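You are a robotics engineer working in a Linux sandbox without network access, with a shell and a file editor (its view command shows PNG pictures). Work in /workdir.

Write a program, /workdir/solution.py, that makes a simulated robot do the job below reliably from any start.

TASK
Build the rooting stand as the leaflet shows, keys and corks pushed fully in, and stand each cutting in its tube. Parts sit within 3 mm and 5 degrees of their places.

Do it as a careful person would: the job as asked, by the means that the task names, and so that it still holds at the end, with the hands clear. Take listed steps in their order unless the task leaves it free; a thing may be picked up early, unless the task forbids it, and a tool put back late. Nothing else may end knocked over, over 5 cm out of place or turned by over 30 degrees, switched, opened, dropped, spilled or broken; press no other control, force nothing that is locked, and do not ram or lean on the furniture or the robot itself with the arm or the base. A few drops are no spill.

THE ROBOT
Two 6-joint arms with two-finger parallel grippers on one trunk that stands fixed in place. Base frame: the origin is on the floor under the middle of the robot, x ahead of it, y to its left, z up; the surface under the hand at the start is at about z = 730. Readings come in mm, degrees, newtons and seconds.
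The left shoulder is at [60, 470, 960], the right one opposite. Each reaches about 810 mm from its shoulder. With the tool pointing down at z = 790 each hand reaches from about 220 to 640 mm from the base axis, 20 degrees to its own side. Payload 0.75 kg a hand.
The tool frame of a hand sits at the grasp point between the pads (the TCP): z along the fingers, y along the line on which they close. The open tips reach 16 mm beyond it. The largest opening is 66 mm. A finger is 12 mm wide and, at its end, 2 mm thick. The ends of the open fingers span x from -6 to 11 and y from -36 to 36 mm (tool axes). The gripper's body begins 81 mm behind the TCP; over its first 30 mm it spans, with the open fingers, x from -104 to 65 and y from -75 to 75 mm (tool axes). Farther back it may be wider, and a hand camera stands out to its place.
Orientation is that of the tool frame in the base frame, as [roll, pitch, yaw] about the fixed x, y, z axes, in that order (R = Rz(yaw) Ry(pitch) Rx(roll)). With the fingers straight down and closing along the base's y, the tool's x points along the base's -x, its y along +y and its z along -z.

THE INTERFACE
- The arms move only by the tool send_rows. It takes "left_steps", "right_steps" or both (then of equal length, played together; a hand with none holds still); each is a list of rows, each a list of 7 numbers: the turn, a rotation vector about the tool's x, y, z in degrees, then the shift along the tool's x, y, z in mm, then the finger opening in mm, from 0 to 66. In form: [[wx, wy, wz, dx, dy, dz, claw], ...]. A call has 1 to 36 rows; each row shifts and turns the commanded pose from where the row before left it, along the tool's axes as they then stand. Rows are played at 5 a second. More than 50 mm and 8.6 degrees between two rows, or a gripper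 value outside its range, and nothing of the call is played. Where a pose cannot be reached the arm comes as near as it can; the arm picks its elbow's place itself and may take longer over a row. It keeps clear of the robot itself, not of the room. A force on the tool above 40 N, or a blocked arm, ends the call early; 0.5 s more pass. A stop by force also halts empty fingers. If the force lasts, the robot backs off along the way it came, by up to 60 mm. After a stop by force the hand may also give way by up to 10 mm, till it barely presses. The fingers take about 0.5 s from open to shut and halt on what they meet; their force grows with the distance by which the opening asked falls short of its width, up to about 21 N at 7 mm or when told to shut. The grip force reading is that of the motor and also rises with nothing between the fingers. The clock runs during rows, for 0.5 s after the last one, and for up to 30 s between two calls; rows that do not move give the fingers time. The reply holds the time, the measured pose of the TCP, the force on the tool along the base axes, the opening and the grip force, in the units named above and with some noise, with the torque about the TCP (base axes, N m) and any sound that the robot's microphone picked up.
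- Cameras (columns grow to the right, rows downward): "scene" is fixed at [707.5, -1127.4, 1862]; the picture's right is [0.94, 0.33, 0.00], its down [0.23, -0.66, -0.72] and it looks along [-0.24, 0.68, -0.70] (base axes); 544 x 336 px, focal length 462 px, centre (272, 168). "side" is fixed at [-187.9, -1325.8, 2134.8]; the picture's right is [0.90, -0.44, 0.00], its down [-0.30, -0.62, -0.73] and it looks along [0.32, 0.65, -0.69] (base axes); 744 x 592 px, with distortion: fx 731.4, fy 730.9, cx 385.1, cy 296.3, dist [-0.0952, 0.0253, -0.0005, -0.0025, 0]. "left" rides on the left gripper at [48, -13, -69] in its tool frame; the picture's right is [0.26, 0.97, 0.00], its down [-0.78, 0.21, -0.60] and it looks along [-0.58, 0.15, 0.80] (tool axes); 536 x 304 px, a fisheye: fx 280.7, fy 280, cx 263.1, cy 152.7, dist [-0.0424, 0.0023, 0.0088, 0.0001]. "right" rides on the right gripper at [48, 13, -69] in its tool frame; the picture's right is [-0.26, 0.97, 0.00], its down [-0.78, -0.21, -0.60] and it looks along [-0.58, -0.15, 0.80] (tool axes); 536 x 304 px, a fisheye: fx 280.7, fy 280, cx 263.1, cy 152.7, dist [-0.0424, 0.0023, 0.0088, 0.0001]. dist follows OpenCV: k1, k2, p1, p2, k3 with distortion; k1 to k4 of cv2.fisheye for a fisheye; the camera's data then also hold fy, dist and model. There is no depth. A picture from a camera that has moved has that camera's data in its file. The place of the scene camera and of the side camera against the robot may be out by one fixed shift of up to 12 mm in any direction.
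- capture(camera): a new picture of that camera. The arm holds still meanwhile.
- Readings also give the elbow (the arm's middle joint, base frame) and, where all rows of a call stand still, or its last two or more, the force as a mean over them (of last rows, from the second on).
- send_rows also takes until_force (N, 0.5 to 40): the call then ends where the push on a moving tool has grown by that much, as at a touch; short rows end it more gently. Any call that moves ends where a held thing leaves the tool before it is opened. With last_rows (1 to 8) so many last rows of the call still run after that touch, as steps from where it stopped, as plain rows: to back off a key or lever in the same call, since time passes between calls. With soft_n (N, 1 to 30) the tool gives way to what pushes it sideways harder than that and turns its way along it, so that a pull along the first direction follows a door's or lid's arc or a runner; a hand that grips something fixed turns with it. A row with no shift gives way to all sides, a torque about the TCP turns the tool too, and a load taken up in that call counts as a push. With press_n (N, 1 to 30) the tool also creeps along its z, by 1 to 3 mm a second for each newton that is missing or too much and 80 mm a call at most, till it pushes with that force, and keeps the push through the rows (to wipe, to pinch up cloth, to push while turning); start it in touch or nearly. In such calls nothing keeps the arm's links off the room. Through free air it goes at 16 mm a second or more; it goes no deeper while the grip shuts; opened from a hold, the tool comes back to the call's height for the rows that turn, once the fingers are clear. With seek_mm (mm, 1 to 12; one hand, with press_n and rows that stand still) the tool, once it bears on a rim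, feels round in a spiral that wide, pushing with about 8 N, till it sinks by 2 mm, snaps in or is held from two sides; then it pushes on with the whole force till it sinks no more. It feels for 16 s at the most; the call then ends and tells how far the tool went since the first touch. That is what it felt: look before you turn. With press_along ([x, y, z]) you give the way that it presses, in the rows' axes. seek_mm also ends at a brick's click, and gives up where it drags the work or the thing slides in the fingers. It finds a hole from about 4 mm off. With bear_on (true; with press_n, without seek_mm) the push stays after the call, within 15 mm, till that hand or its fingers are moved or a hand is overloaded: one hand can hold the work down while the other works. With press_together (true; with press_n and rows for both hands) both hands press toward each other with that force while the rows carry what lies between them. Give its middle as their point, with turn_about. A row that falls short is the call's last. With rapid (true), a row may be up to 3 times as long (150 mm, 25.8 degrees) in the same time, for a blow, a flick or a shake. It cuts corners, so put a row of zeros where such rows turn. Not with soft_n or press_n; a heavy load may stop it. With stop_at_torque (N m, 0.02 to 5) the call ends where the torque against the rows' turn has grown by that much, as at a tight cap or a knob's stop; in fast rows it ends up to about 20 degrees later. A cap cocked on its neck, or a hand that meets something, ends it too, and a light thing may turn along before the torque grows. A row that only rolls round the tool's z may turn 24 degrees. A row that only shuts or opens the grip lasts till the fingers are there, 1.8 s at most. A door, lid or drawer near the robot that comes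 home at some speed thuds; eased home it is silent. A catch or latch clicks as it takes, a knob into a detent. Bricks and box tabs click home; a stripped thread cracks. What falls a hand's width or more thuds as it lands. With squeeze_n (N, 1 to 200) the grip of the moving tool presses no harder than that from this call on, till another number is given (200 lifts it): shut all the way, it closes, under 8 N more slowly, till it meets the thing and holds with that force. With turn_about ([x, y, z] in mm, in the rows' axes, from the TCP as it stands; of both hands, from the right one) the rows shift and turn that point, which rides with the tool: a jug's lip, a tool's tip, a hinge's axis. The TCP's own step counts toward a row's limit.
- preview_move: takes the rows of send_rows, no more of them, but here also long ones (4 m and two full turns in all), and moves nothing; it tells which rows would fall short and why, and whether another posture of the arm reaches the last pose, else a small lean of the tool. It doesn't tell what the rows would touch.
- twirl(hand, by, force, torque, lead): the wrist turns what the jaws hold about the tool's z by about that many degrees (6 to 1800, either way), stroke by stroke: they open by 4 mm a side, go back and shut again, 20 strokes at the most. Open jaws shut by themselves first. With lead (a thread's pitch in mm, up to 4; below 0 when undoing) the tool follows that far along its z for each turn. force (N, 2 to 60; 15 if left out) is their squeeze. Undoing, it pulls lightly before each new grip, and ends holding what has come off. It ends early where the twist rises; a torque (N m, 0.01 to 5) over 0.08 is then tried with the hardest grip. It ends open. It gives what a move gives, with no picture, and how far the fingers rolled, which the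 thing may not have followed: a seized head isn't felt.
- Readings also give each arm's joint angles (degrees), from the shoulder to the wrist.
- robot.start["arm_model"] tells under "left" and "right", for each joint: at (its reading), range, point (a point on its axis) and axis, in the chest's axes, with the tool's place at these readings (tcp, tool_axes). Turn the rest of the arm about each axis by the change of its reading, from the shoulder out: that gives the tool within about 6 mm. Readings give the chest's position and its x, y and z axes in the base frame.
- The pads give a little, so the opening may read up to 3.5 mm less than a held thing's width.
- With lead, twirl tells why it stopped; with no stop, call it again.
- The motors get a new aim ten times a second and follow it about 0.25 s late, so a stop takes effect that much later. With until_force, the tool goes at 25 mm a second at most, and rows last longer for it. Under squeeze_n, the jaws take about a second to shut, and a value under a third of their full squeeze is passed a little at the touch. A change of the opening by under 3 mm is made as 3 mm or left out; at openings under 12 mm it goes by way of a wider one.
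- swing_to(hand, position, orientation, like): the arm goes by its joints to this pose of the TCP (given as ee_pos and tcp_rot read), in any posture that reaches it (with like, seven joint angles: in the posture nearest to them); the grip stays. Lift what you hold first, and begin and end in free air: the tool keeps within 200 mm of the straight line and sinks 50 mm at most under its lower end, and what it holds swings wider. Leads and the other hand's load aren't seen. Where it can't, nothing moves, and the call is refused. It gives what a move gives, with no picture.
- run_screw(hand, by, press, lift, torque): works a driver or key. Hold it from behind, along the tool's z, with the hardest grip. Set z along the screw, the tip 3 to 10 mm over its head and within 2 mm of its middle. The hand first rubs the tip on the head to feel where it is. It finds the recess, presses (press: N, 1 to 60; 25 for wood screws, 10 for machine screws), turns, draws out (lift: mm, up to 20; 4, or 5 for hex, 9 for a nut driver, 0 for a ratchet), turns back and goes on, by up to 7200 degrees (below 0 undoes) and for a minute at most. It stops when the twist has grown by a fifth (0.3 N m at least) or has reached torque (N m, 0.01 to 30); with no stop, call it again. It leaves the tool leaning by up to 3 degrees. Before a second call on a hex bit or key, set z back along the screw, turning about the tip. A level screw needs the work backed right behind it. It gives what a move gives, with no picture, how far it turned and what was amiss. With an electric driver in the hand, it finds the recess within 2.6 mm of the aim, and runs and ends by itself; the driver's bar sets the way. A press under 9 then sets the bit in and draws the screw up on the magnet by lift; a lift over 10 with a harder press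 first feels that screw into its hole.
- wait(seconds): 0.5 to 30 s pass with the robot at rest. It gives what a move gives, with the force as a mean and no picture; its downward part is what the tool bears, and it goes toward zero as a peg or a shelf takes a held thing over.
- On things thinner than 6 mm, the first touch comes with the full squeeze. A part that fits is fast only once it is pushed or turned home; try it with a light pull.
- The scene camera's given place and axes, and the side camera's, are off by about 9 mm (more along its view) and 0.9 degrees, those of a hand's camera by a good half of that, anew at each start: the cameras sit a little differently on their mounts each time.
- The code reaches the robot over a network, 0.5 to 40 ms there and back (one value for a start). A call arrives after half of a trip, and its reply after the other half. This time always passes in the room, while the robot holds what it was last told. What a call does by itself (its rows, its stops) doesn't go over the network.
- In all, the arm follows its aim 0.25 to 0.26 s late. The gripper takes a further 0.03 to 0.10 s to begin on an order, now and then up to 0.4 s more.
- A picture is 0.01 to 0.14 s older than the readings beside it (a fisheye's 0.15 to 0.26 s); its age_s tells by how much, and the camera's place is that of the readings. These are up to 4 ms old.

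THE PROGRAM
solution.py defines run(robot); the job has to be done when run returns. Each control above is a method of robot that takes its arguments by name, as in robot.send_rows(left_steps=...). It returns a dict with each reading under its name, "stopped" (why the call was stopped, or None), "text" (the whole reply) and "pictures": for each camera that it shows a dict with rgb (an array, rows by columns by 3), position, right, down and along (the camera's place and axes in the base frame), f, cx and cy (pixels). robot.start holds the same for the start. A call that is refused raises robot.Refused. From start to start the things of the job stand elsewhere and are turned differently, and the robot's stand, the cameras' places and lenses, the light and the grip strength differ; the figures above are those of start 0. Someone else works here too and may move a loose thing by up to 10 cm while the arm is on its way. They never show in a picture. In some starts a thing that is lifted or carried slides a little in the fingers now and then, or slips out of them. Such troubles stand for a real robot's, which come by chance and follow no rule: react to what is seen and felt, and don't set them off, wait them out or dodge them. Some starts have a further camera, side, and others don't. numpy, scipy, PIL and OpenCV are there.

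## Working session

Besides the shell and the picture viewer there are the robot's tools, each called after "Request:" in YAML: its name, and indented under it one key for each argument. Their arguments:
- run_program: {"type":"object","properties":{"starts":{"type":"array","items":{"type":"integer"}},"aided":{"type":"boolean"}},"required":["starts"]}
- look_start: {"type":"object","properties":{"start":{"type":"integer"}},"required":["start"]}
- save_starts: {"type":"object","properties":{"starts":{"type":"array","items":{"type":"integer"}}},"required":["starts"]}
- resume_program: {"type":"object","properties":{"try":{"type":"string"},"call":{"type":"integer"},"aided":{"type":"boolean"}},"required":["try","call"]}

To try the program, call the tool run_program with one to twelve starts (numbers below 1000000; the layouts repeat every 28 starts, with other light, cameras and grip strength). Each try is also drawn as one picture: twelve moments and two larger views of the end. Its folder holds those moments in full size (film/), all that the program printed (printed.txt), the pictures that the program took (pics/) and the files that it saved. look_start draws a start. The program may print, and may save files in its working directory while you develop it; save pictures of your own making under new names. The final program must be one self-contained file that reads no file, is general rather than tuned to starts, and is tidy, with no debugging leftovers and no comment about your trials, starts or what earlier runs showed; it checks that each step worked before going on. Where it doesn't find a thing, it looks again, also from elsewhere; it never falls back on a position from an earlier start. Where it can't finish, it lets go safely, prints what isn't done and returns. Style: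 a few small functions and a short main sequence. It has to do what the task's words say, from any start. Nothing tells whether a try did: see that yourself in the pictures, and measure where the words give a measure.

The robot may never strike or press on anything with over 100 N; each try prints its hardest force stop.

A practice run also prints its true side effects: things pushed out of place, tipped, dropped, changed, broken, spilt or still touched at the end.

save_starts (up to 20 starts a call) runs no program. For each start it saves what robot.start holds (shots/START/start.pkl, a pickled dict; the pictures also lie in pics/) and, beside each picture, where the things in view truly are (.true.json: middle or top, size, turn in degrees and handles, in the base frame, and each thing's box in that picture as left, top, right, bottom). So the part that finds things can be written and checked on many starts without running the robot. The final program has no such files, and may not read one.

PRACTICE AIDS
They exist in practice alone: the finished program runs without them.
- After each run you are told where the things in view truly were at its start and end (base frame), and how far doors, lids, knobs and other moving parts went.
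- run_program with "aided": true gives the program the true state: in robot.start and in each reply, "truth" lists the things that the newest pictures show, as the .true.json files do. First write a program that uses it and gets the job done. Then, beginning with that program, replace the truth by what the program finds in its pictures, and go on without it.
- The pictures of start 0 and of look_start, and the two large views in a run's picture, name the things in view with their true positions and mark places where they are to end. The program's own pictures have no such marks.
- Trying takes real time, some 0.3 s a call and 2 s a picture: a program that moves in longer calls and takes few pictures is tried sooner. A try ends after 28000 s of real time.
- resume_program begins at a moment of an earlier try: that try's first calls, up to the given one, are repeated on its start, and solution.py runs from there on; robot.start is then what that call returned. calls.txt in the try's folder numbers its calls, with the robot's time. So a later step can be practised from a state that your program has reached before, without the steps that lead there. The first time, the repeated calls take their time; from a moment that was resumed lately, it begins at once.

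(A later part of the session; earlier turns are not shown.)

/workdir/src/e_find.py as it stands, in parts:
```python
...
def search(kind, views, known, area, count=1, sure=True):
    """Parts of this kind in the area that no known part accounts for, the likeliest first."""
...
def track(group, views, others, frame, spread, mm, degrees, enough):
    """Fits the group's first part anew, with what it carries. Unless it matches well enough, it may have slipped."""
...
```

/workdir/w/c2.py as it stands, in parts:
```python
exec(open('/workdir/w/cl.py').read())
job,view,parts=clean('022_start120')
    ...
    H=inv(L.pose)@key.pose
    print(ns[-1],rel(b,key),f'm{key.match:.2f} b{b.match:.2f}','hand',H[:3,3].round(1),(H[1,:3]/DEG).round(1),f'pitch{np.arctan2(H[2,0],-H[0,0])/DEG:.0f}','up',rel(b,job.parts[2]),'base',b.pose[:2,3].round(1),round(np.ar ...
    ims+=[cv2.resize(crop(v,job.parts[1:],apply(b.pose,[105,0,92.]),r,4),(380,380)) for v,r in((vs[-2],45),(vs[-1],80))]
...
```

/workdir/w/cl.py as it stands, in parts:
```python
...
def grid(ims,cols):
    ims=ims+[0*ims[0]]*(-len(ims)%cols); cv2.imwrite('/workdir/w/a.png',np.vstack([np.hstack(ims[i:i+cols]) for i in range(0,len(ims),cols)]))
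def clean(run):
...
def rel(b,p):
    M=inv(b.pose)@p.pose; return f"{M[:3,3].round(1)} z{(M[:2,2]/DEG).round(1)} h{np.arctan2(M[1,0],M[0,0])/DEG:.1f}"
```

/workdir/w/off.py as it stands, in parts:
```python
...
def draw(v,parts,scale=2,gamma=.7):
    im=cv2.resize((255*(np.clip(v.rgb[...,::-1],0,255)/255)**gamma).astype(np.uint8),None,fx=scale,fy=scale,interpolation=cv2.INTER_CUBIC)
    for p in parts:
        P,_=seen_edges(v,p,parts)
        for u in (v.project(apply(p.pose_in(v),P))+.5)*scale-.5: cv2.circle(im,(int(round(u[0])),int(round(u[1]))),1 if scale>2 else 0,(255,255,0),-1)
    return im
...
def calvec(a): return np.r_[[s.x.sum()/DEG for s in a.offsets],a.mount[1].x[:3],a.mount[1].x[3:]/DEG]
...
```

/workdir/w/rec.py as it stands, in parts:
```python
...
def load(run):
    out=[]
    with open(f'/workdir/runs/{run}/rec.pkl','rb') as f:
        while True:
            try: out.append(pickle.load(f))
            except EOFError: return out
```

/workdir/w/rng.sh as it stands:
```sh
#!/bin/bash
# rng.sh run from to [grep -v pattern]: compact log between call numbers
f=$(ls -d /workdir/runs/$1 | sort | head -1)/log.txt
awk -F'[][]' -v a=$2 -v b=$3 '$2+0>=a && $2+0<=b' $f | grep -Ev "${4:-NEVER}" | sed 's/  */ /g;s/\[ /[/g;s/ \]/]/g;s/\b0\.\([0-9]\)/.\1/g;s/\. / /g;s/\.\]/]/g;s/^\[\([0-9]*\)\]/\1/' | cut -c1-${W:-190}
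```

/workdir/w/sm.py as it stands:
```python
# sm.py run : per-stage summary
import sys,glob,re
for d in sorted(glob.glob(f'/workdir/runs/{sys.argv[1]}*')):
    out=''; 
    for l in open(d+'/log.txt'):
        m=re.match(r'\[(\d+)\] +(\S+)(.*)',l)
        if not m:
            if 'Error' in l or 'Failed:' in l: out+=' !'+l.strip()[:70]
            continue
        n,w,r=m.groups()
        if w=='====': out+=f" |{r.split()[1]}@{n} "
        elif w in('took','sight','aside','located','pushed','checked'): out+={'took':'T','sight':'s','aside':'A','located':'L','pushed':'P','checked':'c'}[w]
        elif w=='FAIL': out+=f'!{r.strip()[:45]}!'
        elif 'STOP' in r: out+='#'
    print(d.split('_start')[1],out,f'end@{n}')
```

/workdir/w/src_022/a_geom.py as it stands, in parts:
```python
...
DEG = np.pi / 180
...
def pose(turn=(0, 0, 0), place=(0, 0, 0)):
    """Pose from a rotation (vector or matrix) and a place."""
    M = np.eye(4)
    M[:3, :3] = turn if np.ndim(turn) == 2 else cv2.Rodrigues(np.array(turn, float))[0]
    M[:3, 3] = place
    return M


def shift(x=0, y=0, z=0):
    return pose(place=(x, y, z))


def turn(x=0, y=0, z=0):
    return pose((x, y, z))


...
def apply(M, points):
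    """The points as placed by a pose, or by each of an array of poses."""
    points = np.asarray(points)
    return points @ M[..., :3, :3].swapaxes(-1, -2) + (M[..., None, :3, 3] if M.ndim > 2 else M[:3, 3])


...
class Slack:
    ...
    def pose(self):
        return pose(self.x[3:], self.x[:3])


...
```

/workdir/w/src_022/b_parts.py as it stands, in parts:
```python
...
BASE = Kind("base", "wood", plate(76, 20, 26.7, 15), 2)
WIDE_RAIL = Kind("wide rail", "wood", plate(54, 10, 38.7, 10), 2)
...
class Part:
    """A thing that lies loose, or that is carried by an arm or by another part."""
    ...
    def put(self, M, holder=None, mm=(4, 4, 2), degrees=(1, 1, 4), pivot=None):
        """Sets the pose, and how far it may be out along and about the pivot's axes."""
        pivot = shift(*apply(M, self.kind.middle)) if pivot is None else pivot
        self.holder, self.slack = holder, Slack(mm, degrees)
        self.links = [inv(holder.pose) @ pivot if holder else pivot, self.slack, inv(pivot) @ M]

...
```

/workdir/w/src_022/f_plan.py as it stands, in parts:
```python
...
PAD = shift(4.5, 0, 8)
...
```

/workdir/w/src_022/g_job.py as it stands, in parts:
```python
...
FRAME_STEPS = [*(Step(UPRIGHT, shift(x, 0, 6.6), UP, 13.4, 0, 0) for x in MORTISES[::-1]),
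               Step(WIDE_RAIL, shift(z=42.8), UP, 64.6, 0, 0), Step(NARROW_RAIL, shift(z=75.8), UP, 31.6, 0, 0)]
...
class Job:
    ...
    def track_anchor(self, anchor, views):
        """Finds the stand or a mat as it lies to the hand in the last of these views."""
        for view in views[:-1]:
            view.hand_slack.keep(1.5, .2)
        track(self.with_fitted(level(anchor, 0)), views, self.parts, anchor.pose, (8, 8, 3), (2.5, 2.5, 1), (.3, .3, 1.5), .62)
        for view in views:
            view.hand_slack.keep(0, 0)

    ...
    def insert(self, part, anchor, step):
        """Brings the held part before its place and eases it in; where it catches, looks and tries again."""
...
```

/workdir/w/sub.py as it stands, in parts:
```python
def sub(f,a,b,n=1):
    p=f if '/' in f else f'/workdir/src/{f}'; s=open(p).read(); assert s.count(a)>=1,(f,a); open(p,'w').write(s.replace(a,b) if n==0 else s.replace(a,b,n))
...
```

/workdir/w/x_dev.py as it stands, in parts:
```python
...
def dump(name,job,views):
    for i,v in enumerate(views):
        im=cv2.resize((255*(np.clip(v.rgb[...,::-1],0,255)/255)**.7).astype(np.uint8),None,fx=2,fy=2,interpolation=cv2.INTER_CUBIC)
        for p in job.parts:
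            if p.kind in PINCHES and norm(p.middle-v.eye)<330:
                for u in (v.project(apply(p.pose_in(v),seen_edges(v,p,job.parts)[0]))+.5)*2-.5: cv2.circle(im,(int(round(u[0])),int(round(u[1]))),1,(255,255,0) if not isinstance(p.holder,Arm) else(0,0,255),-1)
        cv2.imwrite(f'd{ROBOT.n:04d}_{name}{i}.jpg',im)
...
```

```bash
cd /workdir; cat > w/c3.py <<'E'
exec(open('/workdir/w/cl.py').read())
job,view,parts=clean('022_start127'); print([calvec(a) for a in job.arms])
if not os.path.exists('/workdir/w/b127.pkl'):
    b=search(BASE,[view(n) for n in(91,94,96)],[],(300,460,-60,100))[0]; print(b.pose,b.score); pickle.dump(b.pose,open('/workdir/w/b127.pkl','wb'))
M=pickle.load(open('/workdir/w/b127.pkl','rb'))
b=job.base=Part(BASE,M@turn(z=np.pi*(M[0,0]<0))); job.parts+=[b]+[Part(s.kind,b.pose@s.place,b) for s in FRAME_STEPS[:2]]
for p in job.parts[2:]: p.put(p.pose,b,1,1)
L=job.arms[0]; ims=[]; key=None
for ns in((201,203,204),(219,220),(237,241,242),(255,256),(276,278,279),(290,291),(309,311,312)):
    view(ns[-1],53)
    if key is None:
        key=Part(WIDE_RAIL,b.pose@shift(0,0,76)@FRAME_STEPS[2].place,L); job.parts.append(key)
    vs=[view(n) for n in ns[:-1]]+[view(ns[-1],53)]
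    job.track_anchor(b,vs)
    for _ in range(2): track([key],vs,job.parts,L.pose@PAD@turn(x=np.pi/2),(7,7,10),(2,2,1),(1.5,1.5,4),.7)
    H=inv(L.pose)@key.pose; E=apply(inv(b.pose)@key.pose,[[95,0,0],[-95,0,0]])-[[95,0,42.8],[-95,0,42.8]]
    print(ns[-1],'ends',*E.round(1),f'm{key.match:.2f} b{b.match:.2f}','hand',H[:3,3].round(1),'up',rel(b,job.parts[2]),rel(b,job.parts[3]),'base',b.pose[:2,3].round(1),round(np.arctan2(b.pose[1,0],b.pose[0,0])/DEG,1))
    if ns[-1]<260: ims+=[draw(v,job.parts[1:],3)[::2,::2] if 0 else cv2.resize(draw(v,job.parts[1:],3),None,fx=.5,fy=.5,interpolation=cv2.INTER_AREA) for v in vs[-2:]]
grid(ims,2)
E
timeout 550 python3 w/c3.py
```

```text
[array([-1.39,  0.71, -0.81,  3.13,  0.17, -2.17, -1.61, -0.7 ,  0.81, -0.13,  0.02, -0.33]), array([ 1.95,  0.24, -0.06, -5.19, -0.08,  3.86,  2.03,  3.  , -6.21,  0.63,  0.92, -0.3 ])]
[[  0.87  -0.5    0.   347.06]
 [  0.5    0.87   0.    18.4 ]
 [ -0.     0.     1.   729.52]
 [  0.     0.     0.     1.  ]] 1.4653764844720074
204 ends [-0.7  2.5 76.4] [-0.7  1.4 73.8] m0.62 b0.73 hand [ 5.7 -0.3 14.2] up [94.6  0.5  6.5] z[ 0.6 -0.4] h-0.2 [-95.8  -0.2   6.5] z[ 0.1 -0. ] h-0.1 base [347.3  21.3] 30.2
220 ends [ 0.  -2.6 35.8] [ 2.2  1.3 64.2] m0.60 b0.69 hand [ 6.7  0.1 12.8] up [94.5  0.8  8.4] z[1.4 0.2] h-0.0 [-95.1  -0.1   7.3] z[ 1.9 -0. ] h-0.1 base [347.   21.3] 30.1
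242 ends [ 1.9 -0.3  3. ] [10.7  3.  60.1] m0.66 b0.67 hand [ 5.3  0.4 13.2] up [96.6  0.2  9.2] z[ 2.1 -0.1] h0.0 [-93.8   0.7   7.7] z[1.3 0.2] h0.1 base [346.5  18.9] 29.9
256 ends [-0.7 -1.3 46.9] [ 0.3 -0.9 66.9] m0.70 b0.71 hand [ 5.4  0.5 13. ] up [92.8  1.4  8.4] z[ 0.5 -0.7] h0.4 [-95.    0.    6.6] z[-0. -0.] h0.0 base [350.2  22.4] 29.5
279 ends [-2.5  0.5 47.4] [2.6 0.  3.7] m0.67 b0.63 hand [ 4.6  0.5 13.5] up [94.2  0.1  8.5] z[-2.3  0.9] h0.1 [-95.1   0.2   6.8] z[0. 0.] h-0.0 base [351.2  22.4] 29.6
291 ends [-4.7 -0.6 45.3] [ 0.1 -0.7  2.9] m0.70 b0.63 hand [ 3.5  0.6 14.1] up [94.7  0.2  6.3] z[-3.6  0.2] h-0.0 [-95.2  -0.2   6.6] z[0.1 0.1] h-0.1 base [353.3  23.5] 29.9
312 ends [-0.3  0.4 13.6] [ 0.1 -0.3  1.7] m0.67 b0.63 hand [ 3.5  0.5 13.6] up [95.1  0.1  7.2] z[-1.4  0.5] h-0.1 [-95.1   1.1   7.8] z[-0.4  0.2] h0.4 base [352.1  21.6] 30.4
```

View /workdir/w/a.png

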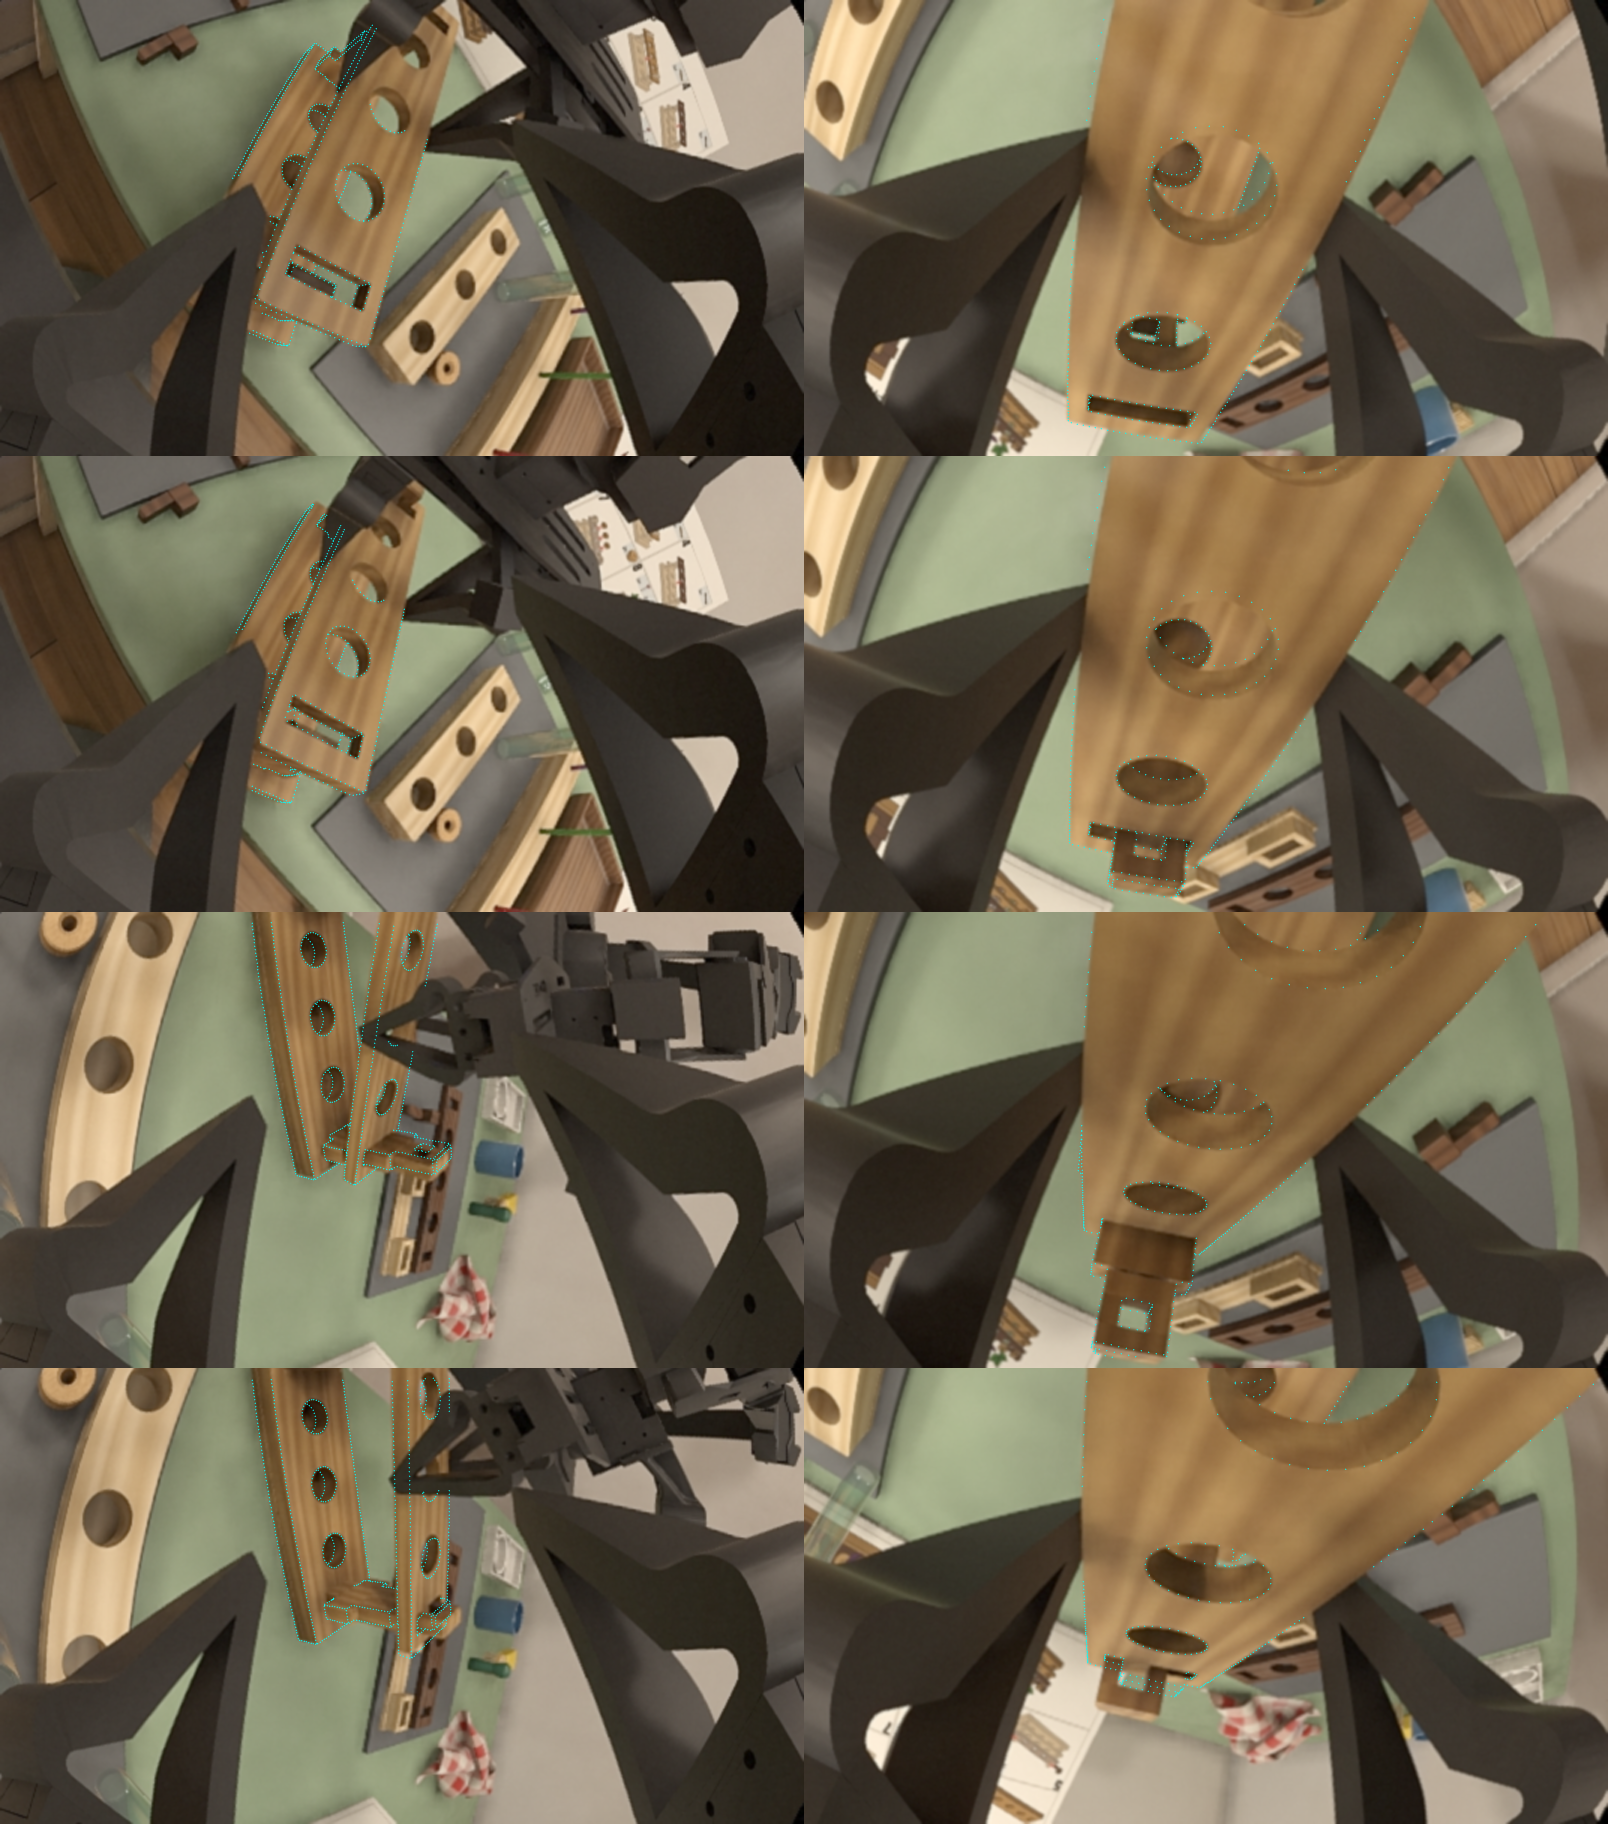

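```bash
cd /workdir; python3 w/sm.py 021 | cut -c1-700; a=$(grep "stage 6" runs/021_start107/log.txt | sed 's/\].*//;s/\[//'); W=170 w/rng.sh 021_start107 $((a+40)) $((a+150)) " go |search|line|grip" | head -40
```

```text
100  |0@0  |1@50 LTssALTL |2@113 LTssc |3@153 LTssc |4@192 LTssc |5@236 LTssc |6@275 LTsscPPPc |7@330 LTsscPPPc |8@391 cc |9@407 LTssc |10@464 LTssc |11@521 LTsssALTssALTssc |12@667 LTsscPc |13@723 LTsscPc |14@777 LTsscPc |15@831 cc |16@846 LTssc |17@893 LTssc |18@948 LTssc |19@1000 cPPPcc end@1029
101  |0@0  |1@50 LTssssALTL |2@145 LTssc |3@189 L!the upright has been moved, or something is i!L!the upright has been moved, or something is i!L!the upright has been moved, or something is i!LTssc |4@278 LTssc |5@327 LTssc |6@370 LTsscPPPc |7@428 LTsscPPPc |8@542 cc |9@555 LTssssssscTssA!the tube was the wrong way up!LTssc |10@766 LTssc |11@815 LTssc |12@872 LTsscPc |13@924 LTsscPc |14@981 LTssc |15@1019 ccPPPcc |16@1055 LTssc |17@1112 LTssc |18@1163 LTssc |19@1211 cc end@1226
103  |0@0  |1@50 LTssALTssALTL |2@154 LTssc |3@197 LTssssc |4@261 LTssc |5@313 LTssc |6@354 LTsscPPPc |7@410 LTssALTsscPPPc |8@502 cPPPcPPPccPPPcc |9@571 LTssc |10@626 LTssc |11@687 LTssc |12@735 LTsscPc |13@789 LTsscPc |14@840 LTsscPc |15@895 ccPPPcc |16@934 LTssc |17@987 LTssc |18@1039 LTssc |19@1094 cc end@1109
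107  |0@0  |1@50 LTssALTssALTL |2@161 LTssc |3@204 LTssc |4@238 LTsssc |5@301 LTssc |6@347 LTsscPPPcPPPcPPPcPPPcPPP!the key won't go fully in!cPPPc |7@494 LTsscPPPc |8@561 cc |9@575 LT!the tube isn't to be seen!!the tube has slipped out of the fingers!c |10@679 LTssssc |11@758 LTssALTssc |12@843 LTsscPc |13@904 LTsscPc |14@958 LTsscPc |15@1008 ccPPPccPPPccPPPccPPPccPPPc |16@1133 LTssc |17@1188 LTssc |18@1246 L!the red cutting has been moved, or something !LTssc |19@1312 cPPPccPPPcc end@1367
109  |0@0  |1@50 LTL |2@76 LTssc |3@115 LTssc |4@160 LT!the wide rail isn't to be seen!!the wide rail has slipped out of the fingers!!the wide rail isn't to be seen!!the wide rail isn't in its place!!the wide rail isn't to be seen!!the wide rail isn't in its place!!the wide rail isn't to be seen!!the wide rail isn't in its place!!the wide rail isn't to be seen!!the wide rail isn't in its place!!the wide rail isn't to be seen!!the wide rail isn't in its place! !<run_path>.Failed: the wide rail isn't in its place end@710
86  |0@0  |1@50 LTL |2@75 LTssc |3@113 L!the upright has been moved, or something is i!LTssc |4@162 LTssc |5@210 LTssc |6@255 LTsscPPPc |7@315 LTsscPPPc |8@375 cc |9@391 LTssc |10@443 LTssc |11@493 LTssAL!the tube has been moved, or something is in t!LTssALTssc |12@632 LTsscPc |13@684 LTsscPc |14@738 LTssALTsscPc |15@876 cc |16@891 LTssc |17@940 LTssc |18@999 LTssc |19@1046 cPPPccPPPcc end@1100
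88  |0@0  |1@50 LTssALTL |2@111 LTsssc |3@172 LTssc |4@215 LTssc |5@259 LTssc |6@302 LTL!the key has slipped out of the fingers!LTssALTsscPPPc |7@437 LTssALTssALTsscPPPc |8@576 cPPPccPPPcc |9@632 LTssc |10@679 LTssc |11@729 LTssc |12@776 LTssscPc |13@846 LTsscPc |14@900 LTssALTsscPc |15@986 cPPPccPPPcc |16@1040 LTssc |17@1111 LTssc |18@1174 LTssc |19@1223 cc end@1239
90  |0@0  |1@50 LTssAL!the base has been moved, or something is in t!LTL |2@153 LTssc |3@192 LTssc |4@232 LTssc |5@286 LTssc |6@326 L!the key has been moved, or something is in th!LTsscPPPc |7@401 LTssALTssALTsscPPPc |8@537 cc |9@554 LTssc |10@606 LTssc |11@663 L!the tube has been moved, or something is in t!LTssALTL!the tube has slipped out of the fingers!LTsssssssALT#L!the tube has slipped out of the fingers!LTssc |12@949 LTsscPc |13@1003 LTsscPc |14@1059 L!the cork has been moved, or something is in t!LTssALTsscPc |15@1169 ccPPPcPPPccPPPccPPPcc |16@1268 LTssc |17@1322 LTssc |18@1382 LTssc |19@1436 cc end@1453
93  |0@0  |1@50 LTL |2@76 LTssc |3@116 LTssc |4@156 LTsssc |5@220 LTssc |6@265 LTsscPPPc |7@326 LTsscPPPc |8@385 cc |9@398 LTssc |10@448 LTssc |11@499 LTssALTssc |12@601 LTssscPc |13@668 LTsscPc |14@721 LTsscPc |15@772 ccPPPcc |16@812 LTssc |17@862 LTssc |18@917 LTssc |19@970 cc end@986
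94  |0@0  |1@50 LTL |2@79 LTssc |3@123 LTsssc |4@178 LTssc |5@222 LT#L!the narrow rail has slipped out of the finger!LTssc |6@287 LTsscPPPc |7@350 LTsssscPPPc |8@439 cc |9@452 LTssc |10@506 LTssc |11@563 L!the tube isn't between the fingers!LTssALTssc |12@677 LTsscPc |13@730 LTsscPc |14@779 LTsscPc |15@834 ccPPPcc |16@871 LTssc |17@930 LTssc |18@986 LTssc |19@1037 cc end@1052
96  |0@0  |1@50 LTL |2@75 LTssc |3@118 LTL!the upright has slipped out of the fingers!c |4@153 LTssc |5@204 LTssc |6@248 LTsscPPPc |7@312 LTssALTssALTsscPPPc |8@442 cc |9@455 LTssc |10@508 LTssc |11@570 LTssc |12@620 LTsscPc |13@675 LTssscPc |14@742 LTssALTsscPc |15@830 ccPPPcc |16@871 LTssc |17@922 LTssc |18@981 LTssc |19@1031 cc end@1046
97  |0@0  |1@50 LTL!the tube has slipped out of the fingers!LTssALTL |2@145 LTssc |3@183 LTssc |4@224 LTssc |5@271 LTL!the narrow rail has slipped out of the finger!LTL!the narrow rail has slipped out of the finger!LTssc |6@363 LTsscPPPc |7@425 LTsscPPPc |8@489 cPPPccPPPccPPPccPPPccPPPccPPPc |9@628 LTssssc |10@708 LTsssALTssc |11@819 LTsssALTssALTL!the tube has slipped out of the fingers!LTssALTssc |12@1035 LTsscPc |13@1096 LTsscPc |14@1150 LTsscPc |15@1205 cPPPcPPPccPPPcc |16@1279 LTssc |17@1328 LTssc |18@1385 LTssc |19@1441 cc end@1458
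391 sight [-114.9 -.8 87.1] z[-2.2 -.7] h0.1 m0.77 hand [-8.5 .3 24.7] base (349,20,0)t0h30 .73 TRUE key[-114 0 97]t1 
400 checked 16.4 [-111.2 -.9 87.1] z[-2.1 -.5] h0.1 m0.75 base .74 TRUE key[-112 0 97]t3 
407 pushed (260,-38,110)t180h120 [1.2 1 3.7] 44.5 
408 pushed (260,-38,109)t180h120 [.4 1.2 3.4] 44.4 
409 pushed (260,-39,109)t180h120 [.2 1.4 2.9] 44.0 
411 squeezed right [0 0 -1] 
415 checked 10.6 [-105.9 -.6 86.7] z[.1 -.2] h0.9 m0.73 base .74 TRUE key[-107 -1 97]t0 
422 pushed (261,-38,109)t180h120 [-1.8 -2.7 1.9] 44.5 
423 pushed (261,-38,109)t180h120 [-1.1 -1.8 2.8] 44.4 
424 pushed (261,-38,109)t180h120 [-.9 -3.5 2.3] 43.9 
426 squeezed right [-0 0 -1] 
429 checked 9.3 [-104.4 -.3 86.7] z[-.2 0] h1.8 m0.75 base .75 TRUE key[-105 0 97]t0 
438 pushed (261,-39,107)t180h120 [1 1.2 .9] 44.5 
439 pushed (261,-39,107)t180h120 [-1.7 -3.2 1.7] 44.4 
440 pushed (261,-39,107)t180h120 [-.7 -2.3 1.6] 43.9 
442 squeezed right [-0 -0 -1] 
445 checked 9.8 [-104.9 -.5 86.8] z[-.2 .3] h1.9 m0.75 base .75 TRUE key[-105 -0 97]t0 
452 pushed (262,-37,109)t180h120 [.9 1.2 2.6] 44.5 
453 pushed (262,-37,109)t180h120 [.4 .2 4.1] 44.4 
454 pushed (262,-37,109)t180h120 [.6 .8 2.6] 43.9 
456 squeezed right [0 0 -1] 
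459 checked 8.4 [-103.6 -.6 86.7] z[-.1 -.3] h1.3 m0.74 base .77 TRUE key[-104 -0 97]t0 
466 pushed (263,-37,110)t180h120 [-5 -8.9 .3] 44.5 
467 pushed (263,-36,110)t180h120 [-2.9 -6.3 .9] 44.4 
468 pushed (264,-36,110)t180h120 [0 -1.3 1.2] 43.9 
470 squeezed right [-0 0 -1] 
477 checked 6.3 [-101.5 -1 86.8] z[-.2 -.1] h1.2 m0.74 base .71 TRUE key[-102 -0 97]t0 
487 pushed (257,-29,110)t180h-60 [-2.3 -6.6 1.4] 44.7 
488 pushed (257,-29,110)t180h-60 [-4.4 -8.9 1.2] 44.4 
489 pushed (257,-27,113)t180h-60 [.3 2.1 4.3] 27.7 stopped in row 4 (right hand): the held thing left the tool; the commanded pose is now the measured one
491 squeezed right [0 0 -1] 
494 checked 1.4 [-96.7 -.1 86.6] z[.2 .1] h0.2 m0.77 base .76 TRUE key[-97 0 97]t0 
494 ck 7
494 ==== stage 7 cpu 177
495 renew True [1 .1 .4 .1 -.1 -.1] 
```

```bash
cd /workdir; cat > w/r2.py <<'E'
import re,glob,sys
# insertions that needed more than two sights
for d in sorted(glob.glob(f'/workdir/runs/{sys.argv[1]}_*')):
    o=[]; name=''
    for l in open(d+'/log.txt'):
        if m:=re.search(r'\[(\d+)\] sight \[(.*?)\] z\[(.*?)\] h(\S+) m(\S+) hand \[(.*?)\]',l):
            x,y,z=map(float,m[2].split()); p,r=map(float,m[3].split()); o.append(f"({x:.1f},{y:.1f},{z:.0f} p{p:.0f} r{r:.0f})"); n=m[1]
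        elif re.search(r'took|checked|aside',l):
            if len(o)>2 and 'key' not in name and 'rail' not in name: print(d.split('start')[-1],n,name,l.split()[1],*o)
            o=[]
            if m:=re.search(r'took (.*) m.*(lean \d+ \w)',l): name=m[1]+' '+m[2]
E
for r in 021 020; do python3 w/r2.py $r; done
```

```text
100 568 tube lean 25 r aside (161.1,-140.2,23 p-53 r23) (169.8,-144.1,16 p-52 r24) (163.8,-141.3,15 p-52 r23)
101 116 tube lean 21 r aside (231.6,76.3,53 p-2 r-0) (222.3,71.1,31 p-1 r0) (222.6,71.0,31 p-0 r1) (225.5,74.3,11 p-2 r-2)
101 663 tube lean 20 r checked (49.7,-0.8,95 p-0 r0) (52.4,3.3,85 p-0 r-0) (52.9,1.5,83 p-0 r0) (51.5,0.8,81 p-0 r0) (50.1,3.9,82 p1 r-0) (51.2,0.2,84 p1 r0) (50.0,-1.1,69 p0 r0)
103 256 upright lean 20 l checked (-99.9,1.7,31 p0 r-0) (-94.7,0.1,18 p0 r0) (-94.7,-0.6,18 p-0 r0) (-95.1,0.1,7 p-0 r-0)
107 742 tube lean 20 r checked (0.6,1.4,92 p-1 r-0) (-0.6,-1.1,82 p0 r1) (1.7,-0.3,80 p-0 r-0) (-1.1,-0.5,67 p0 r-0)
88 167 upright lean 10 l checked (96.7,2.0,31 p-1 r-1) (94.1,-0.9,20 p0 r-0) (95.2,0.1,7 p-0 r-0)
88 824 cork lean 30 r checked (50.8,-1.1,120 p2 r2) (55.4,0.9,106 p-0 r-1) (52.1,-0.0,98 p1 r2)
90 861 tube lean 30 l aside (47.6,-190.2,57 p-0 r0) (46.1,-188.6,30 p3 r-3) (48.4,-194.9,33 p-1 r2) (46.3,-189.3,30 p2 r-2) (47.0,-191.6,32 p1 r-0) (47.5,-192.3,32 p0 r0) (47.6,-191.0,13 p0 r-1)
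93 647 cork lean 20 r checked (54.8,-2.4,118 p3 r2) (54.3,0.3,107 p-0 r-0) (52.2,-0.1,98 p1 r0)
94 173 upright lean 20 l checked (-96.4,0.2,31 p0 r0) (-95.2,-1.1,19 p-0 r0) (-95.3,-0.9,8 p-0 r0)
96 722 cork lean 15 r checked (-1.8,1.2,117 p3 r-2) (1.5,-1.0,106 p-2 r1) (-0.3,-0.2,99 p2 r-1)
97 692 tube lean 30 r checked (54.4,-4.3,99 p-0 r-0) (47.4,-2.1,72 p2 r2) (55.2,-0.4,82 p-2 r0) (52.5,-0.7,70 p-1 r-0)
97 766 tube lean 30 l aside (5.1,-172.9,59 p1 r-0) (11.2,-174.5,40 p0 r0) (8.6,-173.4,13 p0 r-0)
97 866 tube lean 38 r aside (-0.8,-77.8,33 p51 r-26) (-1.1,-72.8,17 p52 r-24) (-0.6,-72.5,16 p51 r-26)
59 523 tube lean 10 r checked (2.8,-3.7,96 p-1 r1) (0.8,1.4,92 p-1 r-0) (-0.4,-0.7,71 p-0 r-0)
59 782 cork lean 14 r checked (-53.5,0.8,115 p2 r4) (-51.1,3.4,106 p-0 r-5) (-51.5,-0.4,97 p0 r-0)
63 1022 red cutting lean 33 r aside (-145.2,-244.2,57 p0 r-1) (-146.0,-243.4,12 p1 r-1) (-138.5,-251.1,42 p-1 r0) (-145.0,-250.4,12 p0 r0)
70 757 cork lean 20 r took (1.6,-0.0,124 p1 r-0) (-0.4,2.7,119 p1 r-0) (-6.2,4.4,121 p-0 r0) (-2.1,4.9,120 p-2 r1) (-1.4,2.1,120 p-0 r2) (0.8,-2.6,120 p5 r-0) (1.9,-2.8,107 p8 r-0)
70 961 cork lean 40 r took (-1.5,1.4,113 p-0 r-0) (-2.7,-0.3,93 p2 r-0) (-3.3,-0.2,93 p-0 r0) (-0.5,2.7,91 p-2 r1) (-1.3,1.7,92 p3 r-1) (-1.3,1.6,100 p4 r-2) (-5.0,-0.8,98 p-1 r-0) (-252.5,-262.7,22 p-3 r2) (-254.2,-261.4,7 p-1 r-1)
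70 1139 cork lean 30 r took (-0.3,1.3,116 p4 r1) (-2.0,0.6,94 p3 r-0) (-0.5,2.0,96 p-2 r-0) (-1.7,1.7,94 p1 r-1) (0.8,1.8,97 p-1 r0) (-0.2,1.3,96 p-0 r-1) (-1.6,-0.1,91 p-0 r-0) (-258.2,-260.0,25 p0 r2) (-253.4,-258.4,9 p2 r-5)
70 1330 cork lean 30 r took (3.3,0.1,111 p2 r2) (-2.4,0.4,93 p2 r1) (-5.4,7.9,94 p-0 r-1) (-2.6,1.4,97 p1 r0) (-2.0,1.3,96 p1 r0) (-3.2,-1.5,97 p1 r1) (-2.5,1.0,95 p-0 r0) (-287.4,-230.9,20 p0 r0) (-282.5,-232.9,9 p-0 r-0)
71 689 cork lean 20 r checked (-2.4,0.8,114 p3 r-0) (3.1,2.5,107 p1 r-1) (1.0,0.5,98 p-0 r0)
72 827 cork lean 30 r took (-1.1,1.9,118 p3 r-0) (0.5,-0.2,108 p2 r-0) (1.1,0.5,108 p-0 r-0) (1.0,0.4,108 p-0 r0) (0.7,2.5,108 p-0 r-0) (2.2,0.6,108 p-0 r-0) (0.0,0.7,108 p-0 r-0) (18.6,-271.0,19 p1 r-1) (24.0,-266.8,7 p-1 r0)
72 967 cork lean 10 r took (1.1,-1.1,122 p0 r3) (2.5,1.9,114 p-1 r-0) (-0.6,1.5,107 p1 r2) (2.4,1.8,107 p-0 r-1) (2.8,0.0,108 p-0 r-0) (-0.2,-1.0,108 p-0 r-1) (2.3,1.3,108 p0 r0) (-39.6,-186.5,14 p0 r-0) (-35.3,-187.4,9 p-0 r-1) (-36.7,-187.9,9 p-1 r-1) (-35.4,-187.0,7 p0 r0)
72 1098 cork lean 30 r took (-2.7,-0.4,119 p0 r3) (0.6,0.8,109 p1 r1) (2.8,0.4,110 p-0 r1) (2.2,2.3,109 p0 r-0) (0.6,0.2,109 p0 r2) (1.4,1.4,109 p-0 r1) (0.4,1.0,107 p0 r-1) (23.2,-269.6,15 p0 r0) (24.6,-268.3,7 p-0 r-1)
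72 1221 cork lean 30 r took (0.5,-2.2,119 p0 r4) (1.1,2.9,109 p-0 r-2) (0.2,1.0,108 p1 r3) (1.3,0.8,108 p0 r1) (1.4,0.8,108 p-0 r-0) (0.6,-0.5,108 p-0 r-0) (2.0,-0.4,109 p-0 r-0) (25.7,-270.0,23 p-0 r-0) (26.6,-269.3,8 p-0 r-2)
72 1341 cork lean 30 r took (-2.4,-2.8,118 p2 r3) (0.7,2.9,108 p1 r0) (-1.1,1.6,107 p0 r1) (1.4,1.5,107 p0 r1) (1.2,1.6,108 p-0 r-1) (3.6,1.8,108 p-0 r-1) (-0.1,1.1,107 p0 r0) (27.2,-271.4,21 p0 r-3) (29.1,-272.1,7 p-0 r0)
73 208 upright lean 10 l checked (95.8,-0.5,31 p-0 r-0) (95.3,-1.7,20 p0 r0) (95.0,0.1,19 p0 r0) (96.0,-1.1,20 p-0 r0) (95.8,-0.5,19 p-0 r0) (95.1,-0.3,7 p-0 r0)
75 833 cork lean 10 r took (-3.4,-6.6,126 p15 r14) (2.9,-1.7,122 p1 r2) (2.8,-1.5,123 p0 r1) (1.4,-1.0,124 p0 r-0) (-2.4,1.4,121 p0 r0) (-0.2,6.2,116 p-1 r-0) (-0.0,4.2,114 p0 r1) (-215.6,-224.7,16 p0 r10) (-209.3,-211.4,4 p0 r-1)
75 1069 cork lean 29 r took (-47.2,8.1,118 p6 r10) (-47.6,11.6,95 p2 r5) (-52.6,5.3,98 p2 r1) (-51.3,0.2,99 p0 r-1) (-49.7,2.9,99 p-1 r-1) (-48.9,1.9,99 p-1 r-0) (-48.8,2.0,98 p-0 r-1) (-215.2,-250.3,20 p-46 r14) (-215.8,-253.5,7 p-47 r15)
75 1254 cork lean 30 r took (-64.0,-6.7,117 p1 r2) (-52.3,-1.5,94 p0 r0) (-52.3,-0.5,95 p1 r-0) (-51.1,1.2,93 p-1 r-2) (-50.1,-2.1,98 p0 r0) (-50.7,-1.6,95 p-0 r1) (-49.4,0.4,96 p0 r1) (-213.9,-259.7,51 p-48 r13) (-210.9,-262.6,8 p-49 r13)
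75 1492 cork lean 27 r took (-50.3,-6.5,124 p1 r-6) (-53.1,-2.0,94 p2 r2) (-53.2,1.3,94 p1 r-1) (-51.7,0.1,96 p0 r-0) (-51.0,-0.1,99 p-0 r0) (-52.9,-0.4,94 p1 r0) (-53.3,-2.3,93 p2 r-0) (-199.2,-261.9,48 p-51 r9) (-194.9,-258.7,14 p-52 r8) (-193.8,-261.4,14 p-52 r8) (-195.5,-261.1,14 p-52 r8) (-193.9,-260.8,14 p-52 r8) (-194.0,-261.1,14 p-52 r8) (-193.0,-262.1,14 p-52 r8)
80 529 tube lean 20 r checked (-53.8,-0.3,96 p-1 r1) (-54.9,-3.4,84 p2 r1) (-53.4,-0.5,69 p1 r1)
81 507 tube lean 32 r aside (5.9,-250.2,31 p-49 r29) (13.0,-252.6,21 p-49 r30) (7.1,-252.8,21 p-50 r28)
81 626 tube lean 3 r took (129.6,-63.8,39 p-46 r-34) (125.2,-66.6,26 p-45 r-35) (124.6,-65.9,27 p-45 r-35) (117.9,-69.6,24 p-46 r-34) (121.4,-68.3,26 p-46 r-35) (-77.5,-212.0,78 p32 r47) (-70.2,-203.0,25 p33 r47) (-77.1,-211.4,29 p31 r48)
```

```bash
cd /workdir; cat w/cfg.json; cat > w/r3.py <<'E'
import re,glob,sys,pickle; sys.path.insert(0,'/workdir/w'); import rec,numpy as np
for d in sorted(glob.glob('/workdir/runs/0[12]*_*/log.txt')):
    T=open(d).read()
    if 'slipped' not in T: continue
    L=T.split('\n'); R=None
    for i,l in enumerate(L):
        if 'FAIL' in l and 'slipped' in l:
            j=max(k for k in range(i) if ' took ' in L[k])
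            if any('DROP' in x for x in L[j:i]): continue
            n=int(L[j][1:L[j].index(']')]); side=L[j].split()[-2]
            try: R=R or rec.load(d.split('/')[-2])
            except Exception as e: print(d,'norec'); break
            w0=R[n][2][side+'_gripper_width']; p0=np.array(R[n][2][side+'_ee_pos']); t0=R[n][2]['time_s']
            for k in range(n+1,n+60):
                r=R[k][2]
                if side+'_gripper_width' in r and (r[side+'_gripper_width']<w0/2 or 'left the tool' in r['text']):
                    s=re.search(r'stopped[^\n]*',r['text'])
                    print(d.split('/')[-2],L[j].split('took')[1].split(' m0')[0],'call+',k-n,'t+',round(r['time_s']-t0,1),'moved',(np.array(r[side+'_ee_pos'])-p0).round(),'rows',len(R[k][1].get(side+'_steps',[])),s and s[0][:30]); break
E
python3 w/r3.py
```

```text
{"dump":1,"cap":1500,"flip":["101"],"drop":{"88":[[6,2]],"96":[[3,2]],"109":[[4,2]],"107":[[9,2]],"97":[[5,1]]}}
017_start34  tube call+ 2 t+ 5.2 moved [ -9. 105.  18.] rows 12 stopped in row 12 (left hand):
017_start38  wide rail call+ 12 t+ 22.6 moved [-144. -335.  102.] rows 2 stopped in row 2 (left hand): 
017_start46  tube call+ 1 t+ 1.9 moved [-0. -0. 37.] rows 6 stopped in row 5 (left hand): 
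021_start90  tube call+ 2 t+ 3.6 moved [ -1. -11.  98.] rows 36 stopped in row 4 (left hand): 
021_start90  tube call+ 1 t+ 2.1 moved [-1. -0. 45.] rows 6 stopped in row 6 (right hand):
021_start94  narrow rail call+ 1 t+ 2.1 moved [ 1. -1. 46.] rows 6 stopped in row 6 (left hand): 
021_start97  tube call+ 2 t+ 4.8 moved [ 3. 41. 46.] rows 36 stopped in row 11 (left hand):
021_start97  narrow rail call+ 2 t+ 3.4 moved [ -8. -88.  84.] rows 15 stopped in row 4 (left hand): 
021_start97  tube call+ 2 t+ 5.1 moved [-15. -64. 152.] rows 25 stopped in row 11 (left hand):
```

```bash
cd /workdir; n=$(grep "FAIL.*wide rail has slipped" runs/017_start38/log.txt | head -1 | sed 's/\].*//;s/\[//'); W=170 w/rng.sh 017_start38 $((n-20)) $((n+22)) "search" | head -40; echo; n=$(grep "DROP" runs/021_start109/log.txt | head -1 | sed 's/\].*//;s/\[//');  W=170 w/rng.sh 021_start109 $((n-3)) $((n+20)) | head -20; tail -1 runs/021_start109/log.txt
```

```text
218 grip 0 53.1 
218 took wide rail m0.83 comfort .52 w54 lean 0 left (525,357,8)t0h0
219 line [.6 0 -1.3 0 -.3 -.1] F [.5 -.3 -6.9] 
220 go left [-54 47 54 -0 79 95] err [-.8 -1 -1.4] 
220 grip 66 65.9 
221 go right [33 7 112 54 47 -61] err [3.6 -1.3 -6.6] 
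223 go right [26 37 64 46 80 -156] err [2.7 -3.1 -0] 
225 sight [-.2 .9 111.9] z[.5 -.2] h179.7 m0.77 hand [5.5 1 20.2] base (390,22,-0)t0h31 .77 TRUE rail[0 -1 116]t1 
226 line [-.5 .1 .2 .1 .3 -.4] F [2.9 -3.6 1.7] 
227 line [-.9 1.2 -2.8 .1 .2 .1] F [11.9 -14.7 -2.4] 
228 line [.2 -.1 .2 -.2 -.1 .1] F [-5.5 6.3 -2.9] 
229 line [.1 -.3 1.5 -.1 .1 .1] F [.8 -1.1 2.8] 
230 line [0 -.1 1 -.2 0 0] F [2.2 -2.6 -.3] STOP stopped in row 2 (left hand): the held thing left the tool; the commanded pose is now the measured one
231 line [.1 1.2 -3.2 .3 -0 0] F [-.5 -1.2 3.8] 
232 line [-1 1.7 -4.6 .6 .5 0] F [-2.7 3.3 2.1] 
233 line [-.9 1.1 -3.3 .5 .3 -.2] F [.4 -2.1 3.1] 
234 line [-.9 .9 -2.7 .4 .4 -.1] F [1.1 -1.6 2.7] 
235 line [-.4 .7 -3.5 .4 .4 -.1] F [.9 -2.4 2.7] 
236 line [-.7 .9 -3.2 .4 .4 -.1] F [.6 -1.4 3.3] 
237 line [-.7 .8 -2.7 .4 .4 -.1] F [.5 -1.2 3.4] 
238 line [.4 0 1.7 .1 .1 .1] F [1.3 -1.5 2.2] 
238 FAIL the wide rail has slipped out of the fingers
239 go left [20 -15 100 -0 85 -0] err [-.3 -2.8 -.2] 
239 grip 66 65.9 
240 go right [83 33 76 16 73 -161] err [-.8 2.6 4.4] 
242 FAIL the arm was stopped on its way
242 grip 66 65.9 right hand out of reach, approached as far as the arm can: row 9 (row 9: the arm would meet the robot's body; short by 12.0 mm and 4.0 degrees)
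243 FAIL the arm was stopped on its way
243 grip 66 65.9 right hand out of reach, approached as far as the arm can: row 1 (row 1: the arm would meet the robot's body; short by 11.0 mm and 4.0 degrees)
244 FAIL the arm was stopped on its way
244 grip 66 65.9 right hand out of reach, approached as far as the arm can: row 1 (row 1: the arm would meet the robot's body; short by 15.0 mm and 4.0 degrees)
245 FAIL the arm was stopped on its way
245 Traceback (most recent call last):
247 go right [-20 -15 100 0 85 0] err [-9.1 -2 -1.5] 
247 end TRUE ight[-95 -0 57]t0 ight[96 -0 57]t0 rail[1 -1 47]t0 

178 grip 0 53.0 
178 took wide rail m0.79 comfort .74 w54 lean 0 left (456,337,10)t0h-177
179 line [.4 -.1 1.4 -0 -.3 .1] F [0 -.8 -7.1] 
181 DROP wide rail (344,21,121)t0h30 [-.1 1.4 121.3] z[-.2 .1] h0.2
182 grip 66 66.0 
183 grip 66 66.0 
184 line [-.2 1.1 -2.1 .2 .1 -.1] F [.8 -1.9 -4.6] 
185 go left [20 -15 100 -0 85 -0] err [-1.3 .6 1.4] 
185 grip 66 66.0 
186 go right [51 29 80 15 64 -38] err [-3 -2.3 -4.9] 
188 go right [84 55 45 -43 94 -72] err [0 1 -1.2] 
190 go right [57 55 30 0 95 -123] err [2.9 -2.4 6.3] 
191 search wide rail []
191 grip 66 66.0 
192 go right [43 38 50 14 87 -130] err [1.7 -3.6 -.3] 
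194 go right [90 41 58 -45 84 -144] err [-3.4 1.3 -4.2] 
196 go right [64 8 97 -6 60 -8] err [1.9 1.2 .9] 
197 search wide rail []
197 grip 66 66.0 
198 go right [67 25 86 -12 58 -10] err [-1.2 2.1 -.5] 
[710] end TRUE ight[95. -1. 57.]t0 ight[-94.   1.  57.]t0 rail[ 1.  3. 73.]t23 
```

```bash
cd /workdir; cat > w/r4.py <<'E'
import re,glob,sys,collections,numpy as np
D=collections.defaultdict(list)
for f in glob.glob('/workdir/runs/02[01]_*/log.txt'):
    for l in open(f):
        if m:=re.search(r'==== stage (\d+)',l): st=int(m[1])
        if m:=re.search(r'checked (\S+) .* m(\S+) base',l): D[['','','up','up','wide','narrow','key','key','key','tube','tube','tube','cork','cork','cork','key','cut','cut','cut','key'][st]].append((float(m[1]),float(m[2])))
for k,v in D.items(): v=np.array(v); print(k,len(v),np.percentile(v[:,0],[0,5,50,95,100]).round(1),np.percentile(v[:,1],[0,5,50]).round(2))
E
python3 w/r4.py
cat > w/e1.py <<'E'
exec(open('/workdir/w/sub.py').read())
E
cat w/sub.py
```

```text
def sub(f,a,b,n=1):
    p=f if '/' in f else f'/workdir/src/{f}'; s=open(p).read(); assert s.count(a)>=1,(f,a); open(p,'w').write(s.replace(a,b) if n==0 else s.replace(a,b,n))
def between(f,a,b,new):
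    p=f if '/' in f else f'/workdir/src/{f}'; s=open(p).read(); i=s.index(a); j=s.index(b,i) if b else len(s); open(p,'w').write(s[:i]+new+s[j:])Traceback (most recent call last):
  File "/workdir/w/r4.py", line 6, in <module>
    if m:=re.search(r'checked (\S+) .* m(\S+) base',l): D[['','','up','up','wide','narrow','key','key','key','tube','tube','tube','cork','cork','cork','key','cut','cut','cut','key'][st]].append((float(m[1]),float(m[2])))
                                                          ~~~~~~~~~~~~~~~~~~~~~~~~~~~~~~~~~~~~~~~~~~~~~~~~~~~~~~~~~~~~~~~~~~~~~~~~~~~~~~~~~~~~~~~~~~~~~~~~~~~~~~~~~~~~~~~~~~~~~~~~~~~^^^^
IndexError: list index out of range
```

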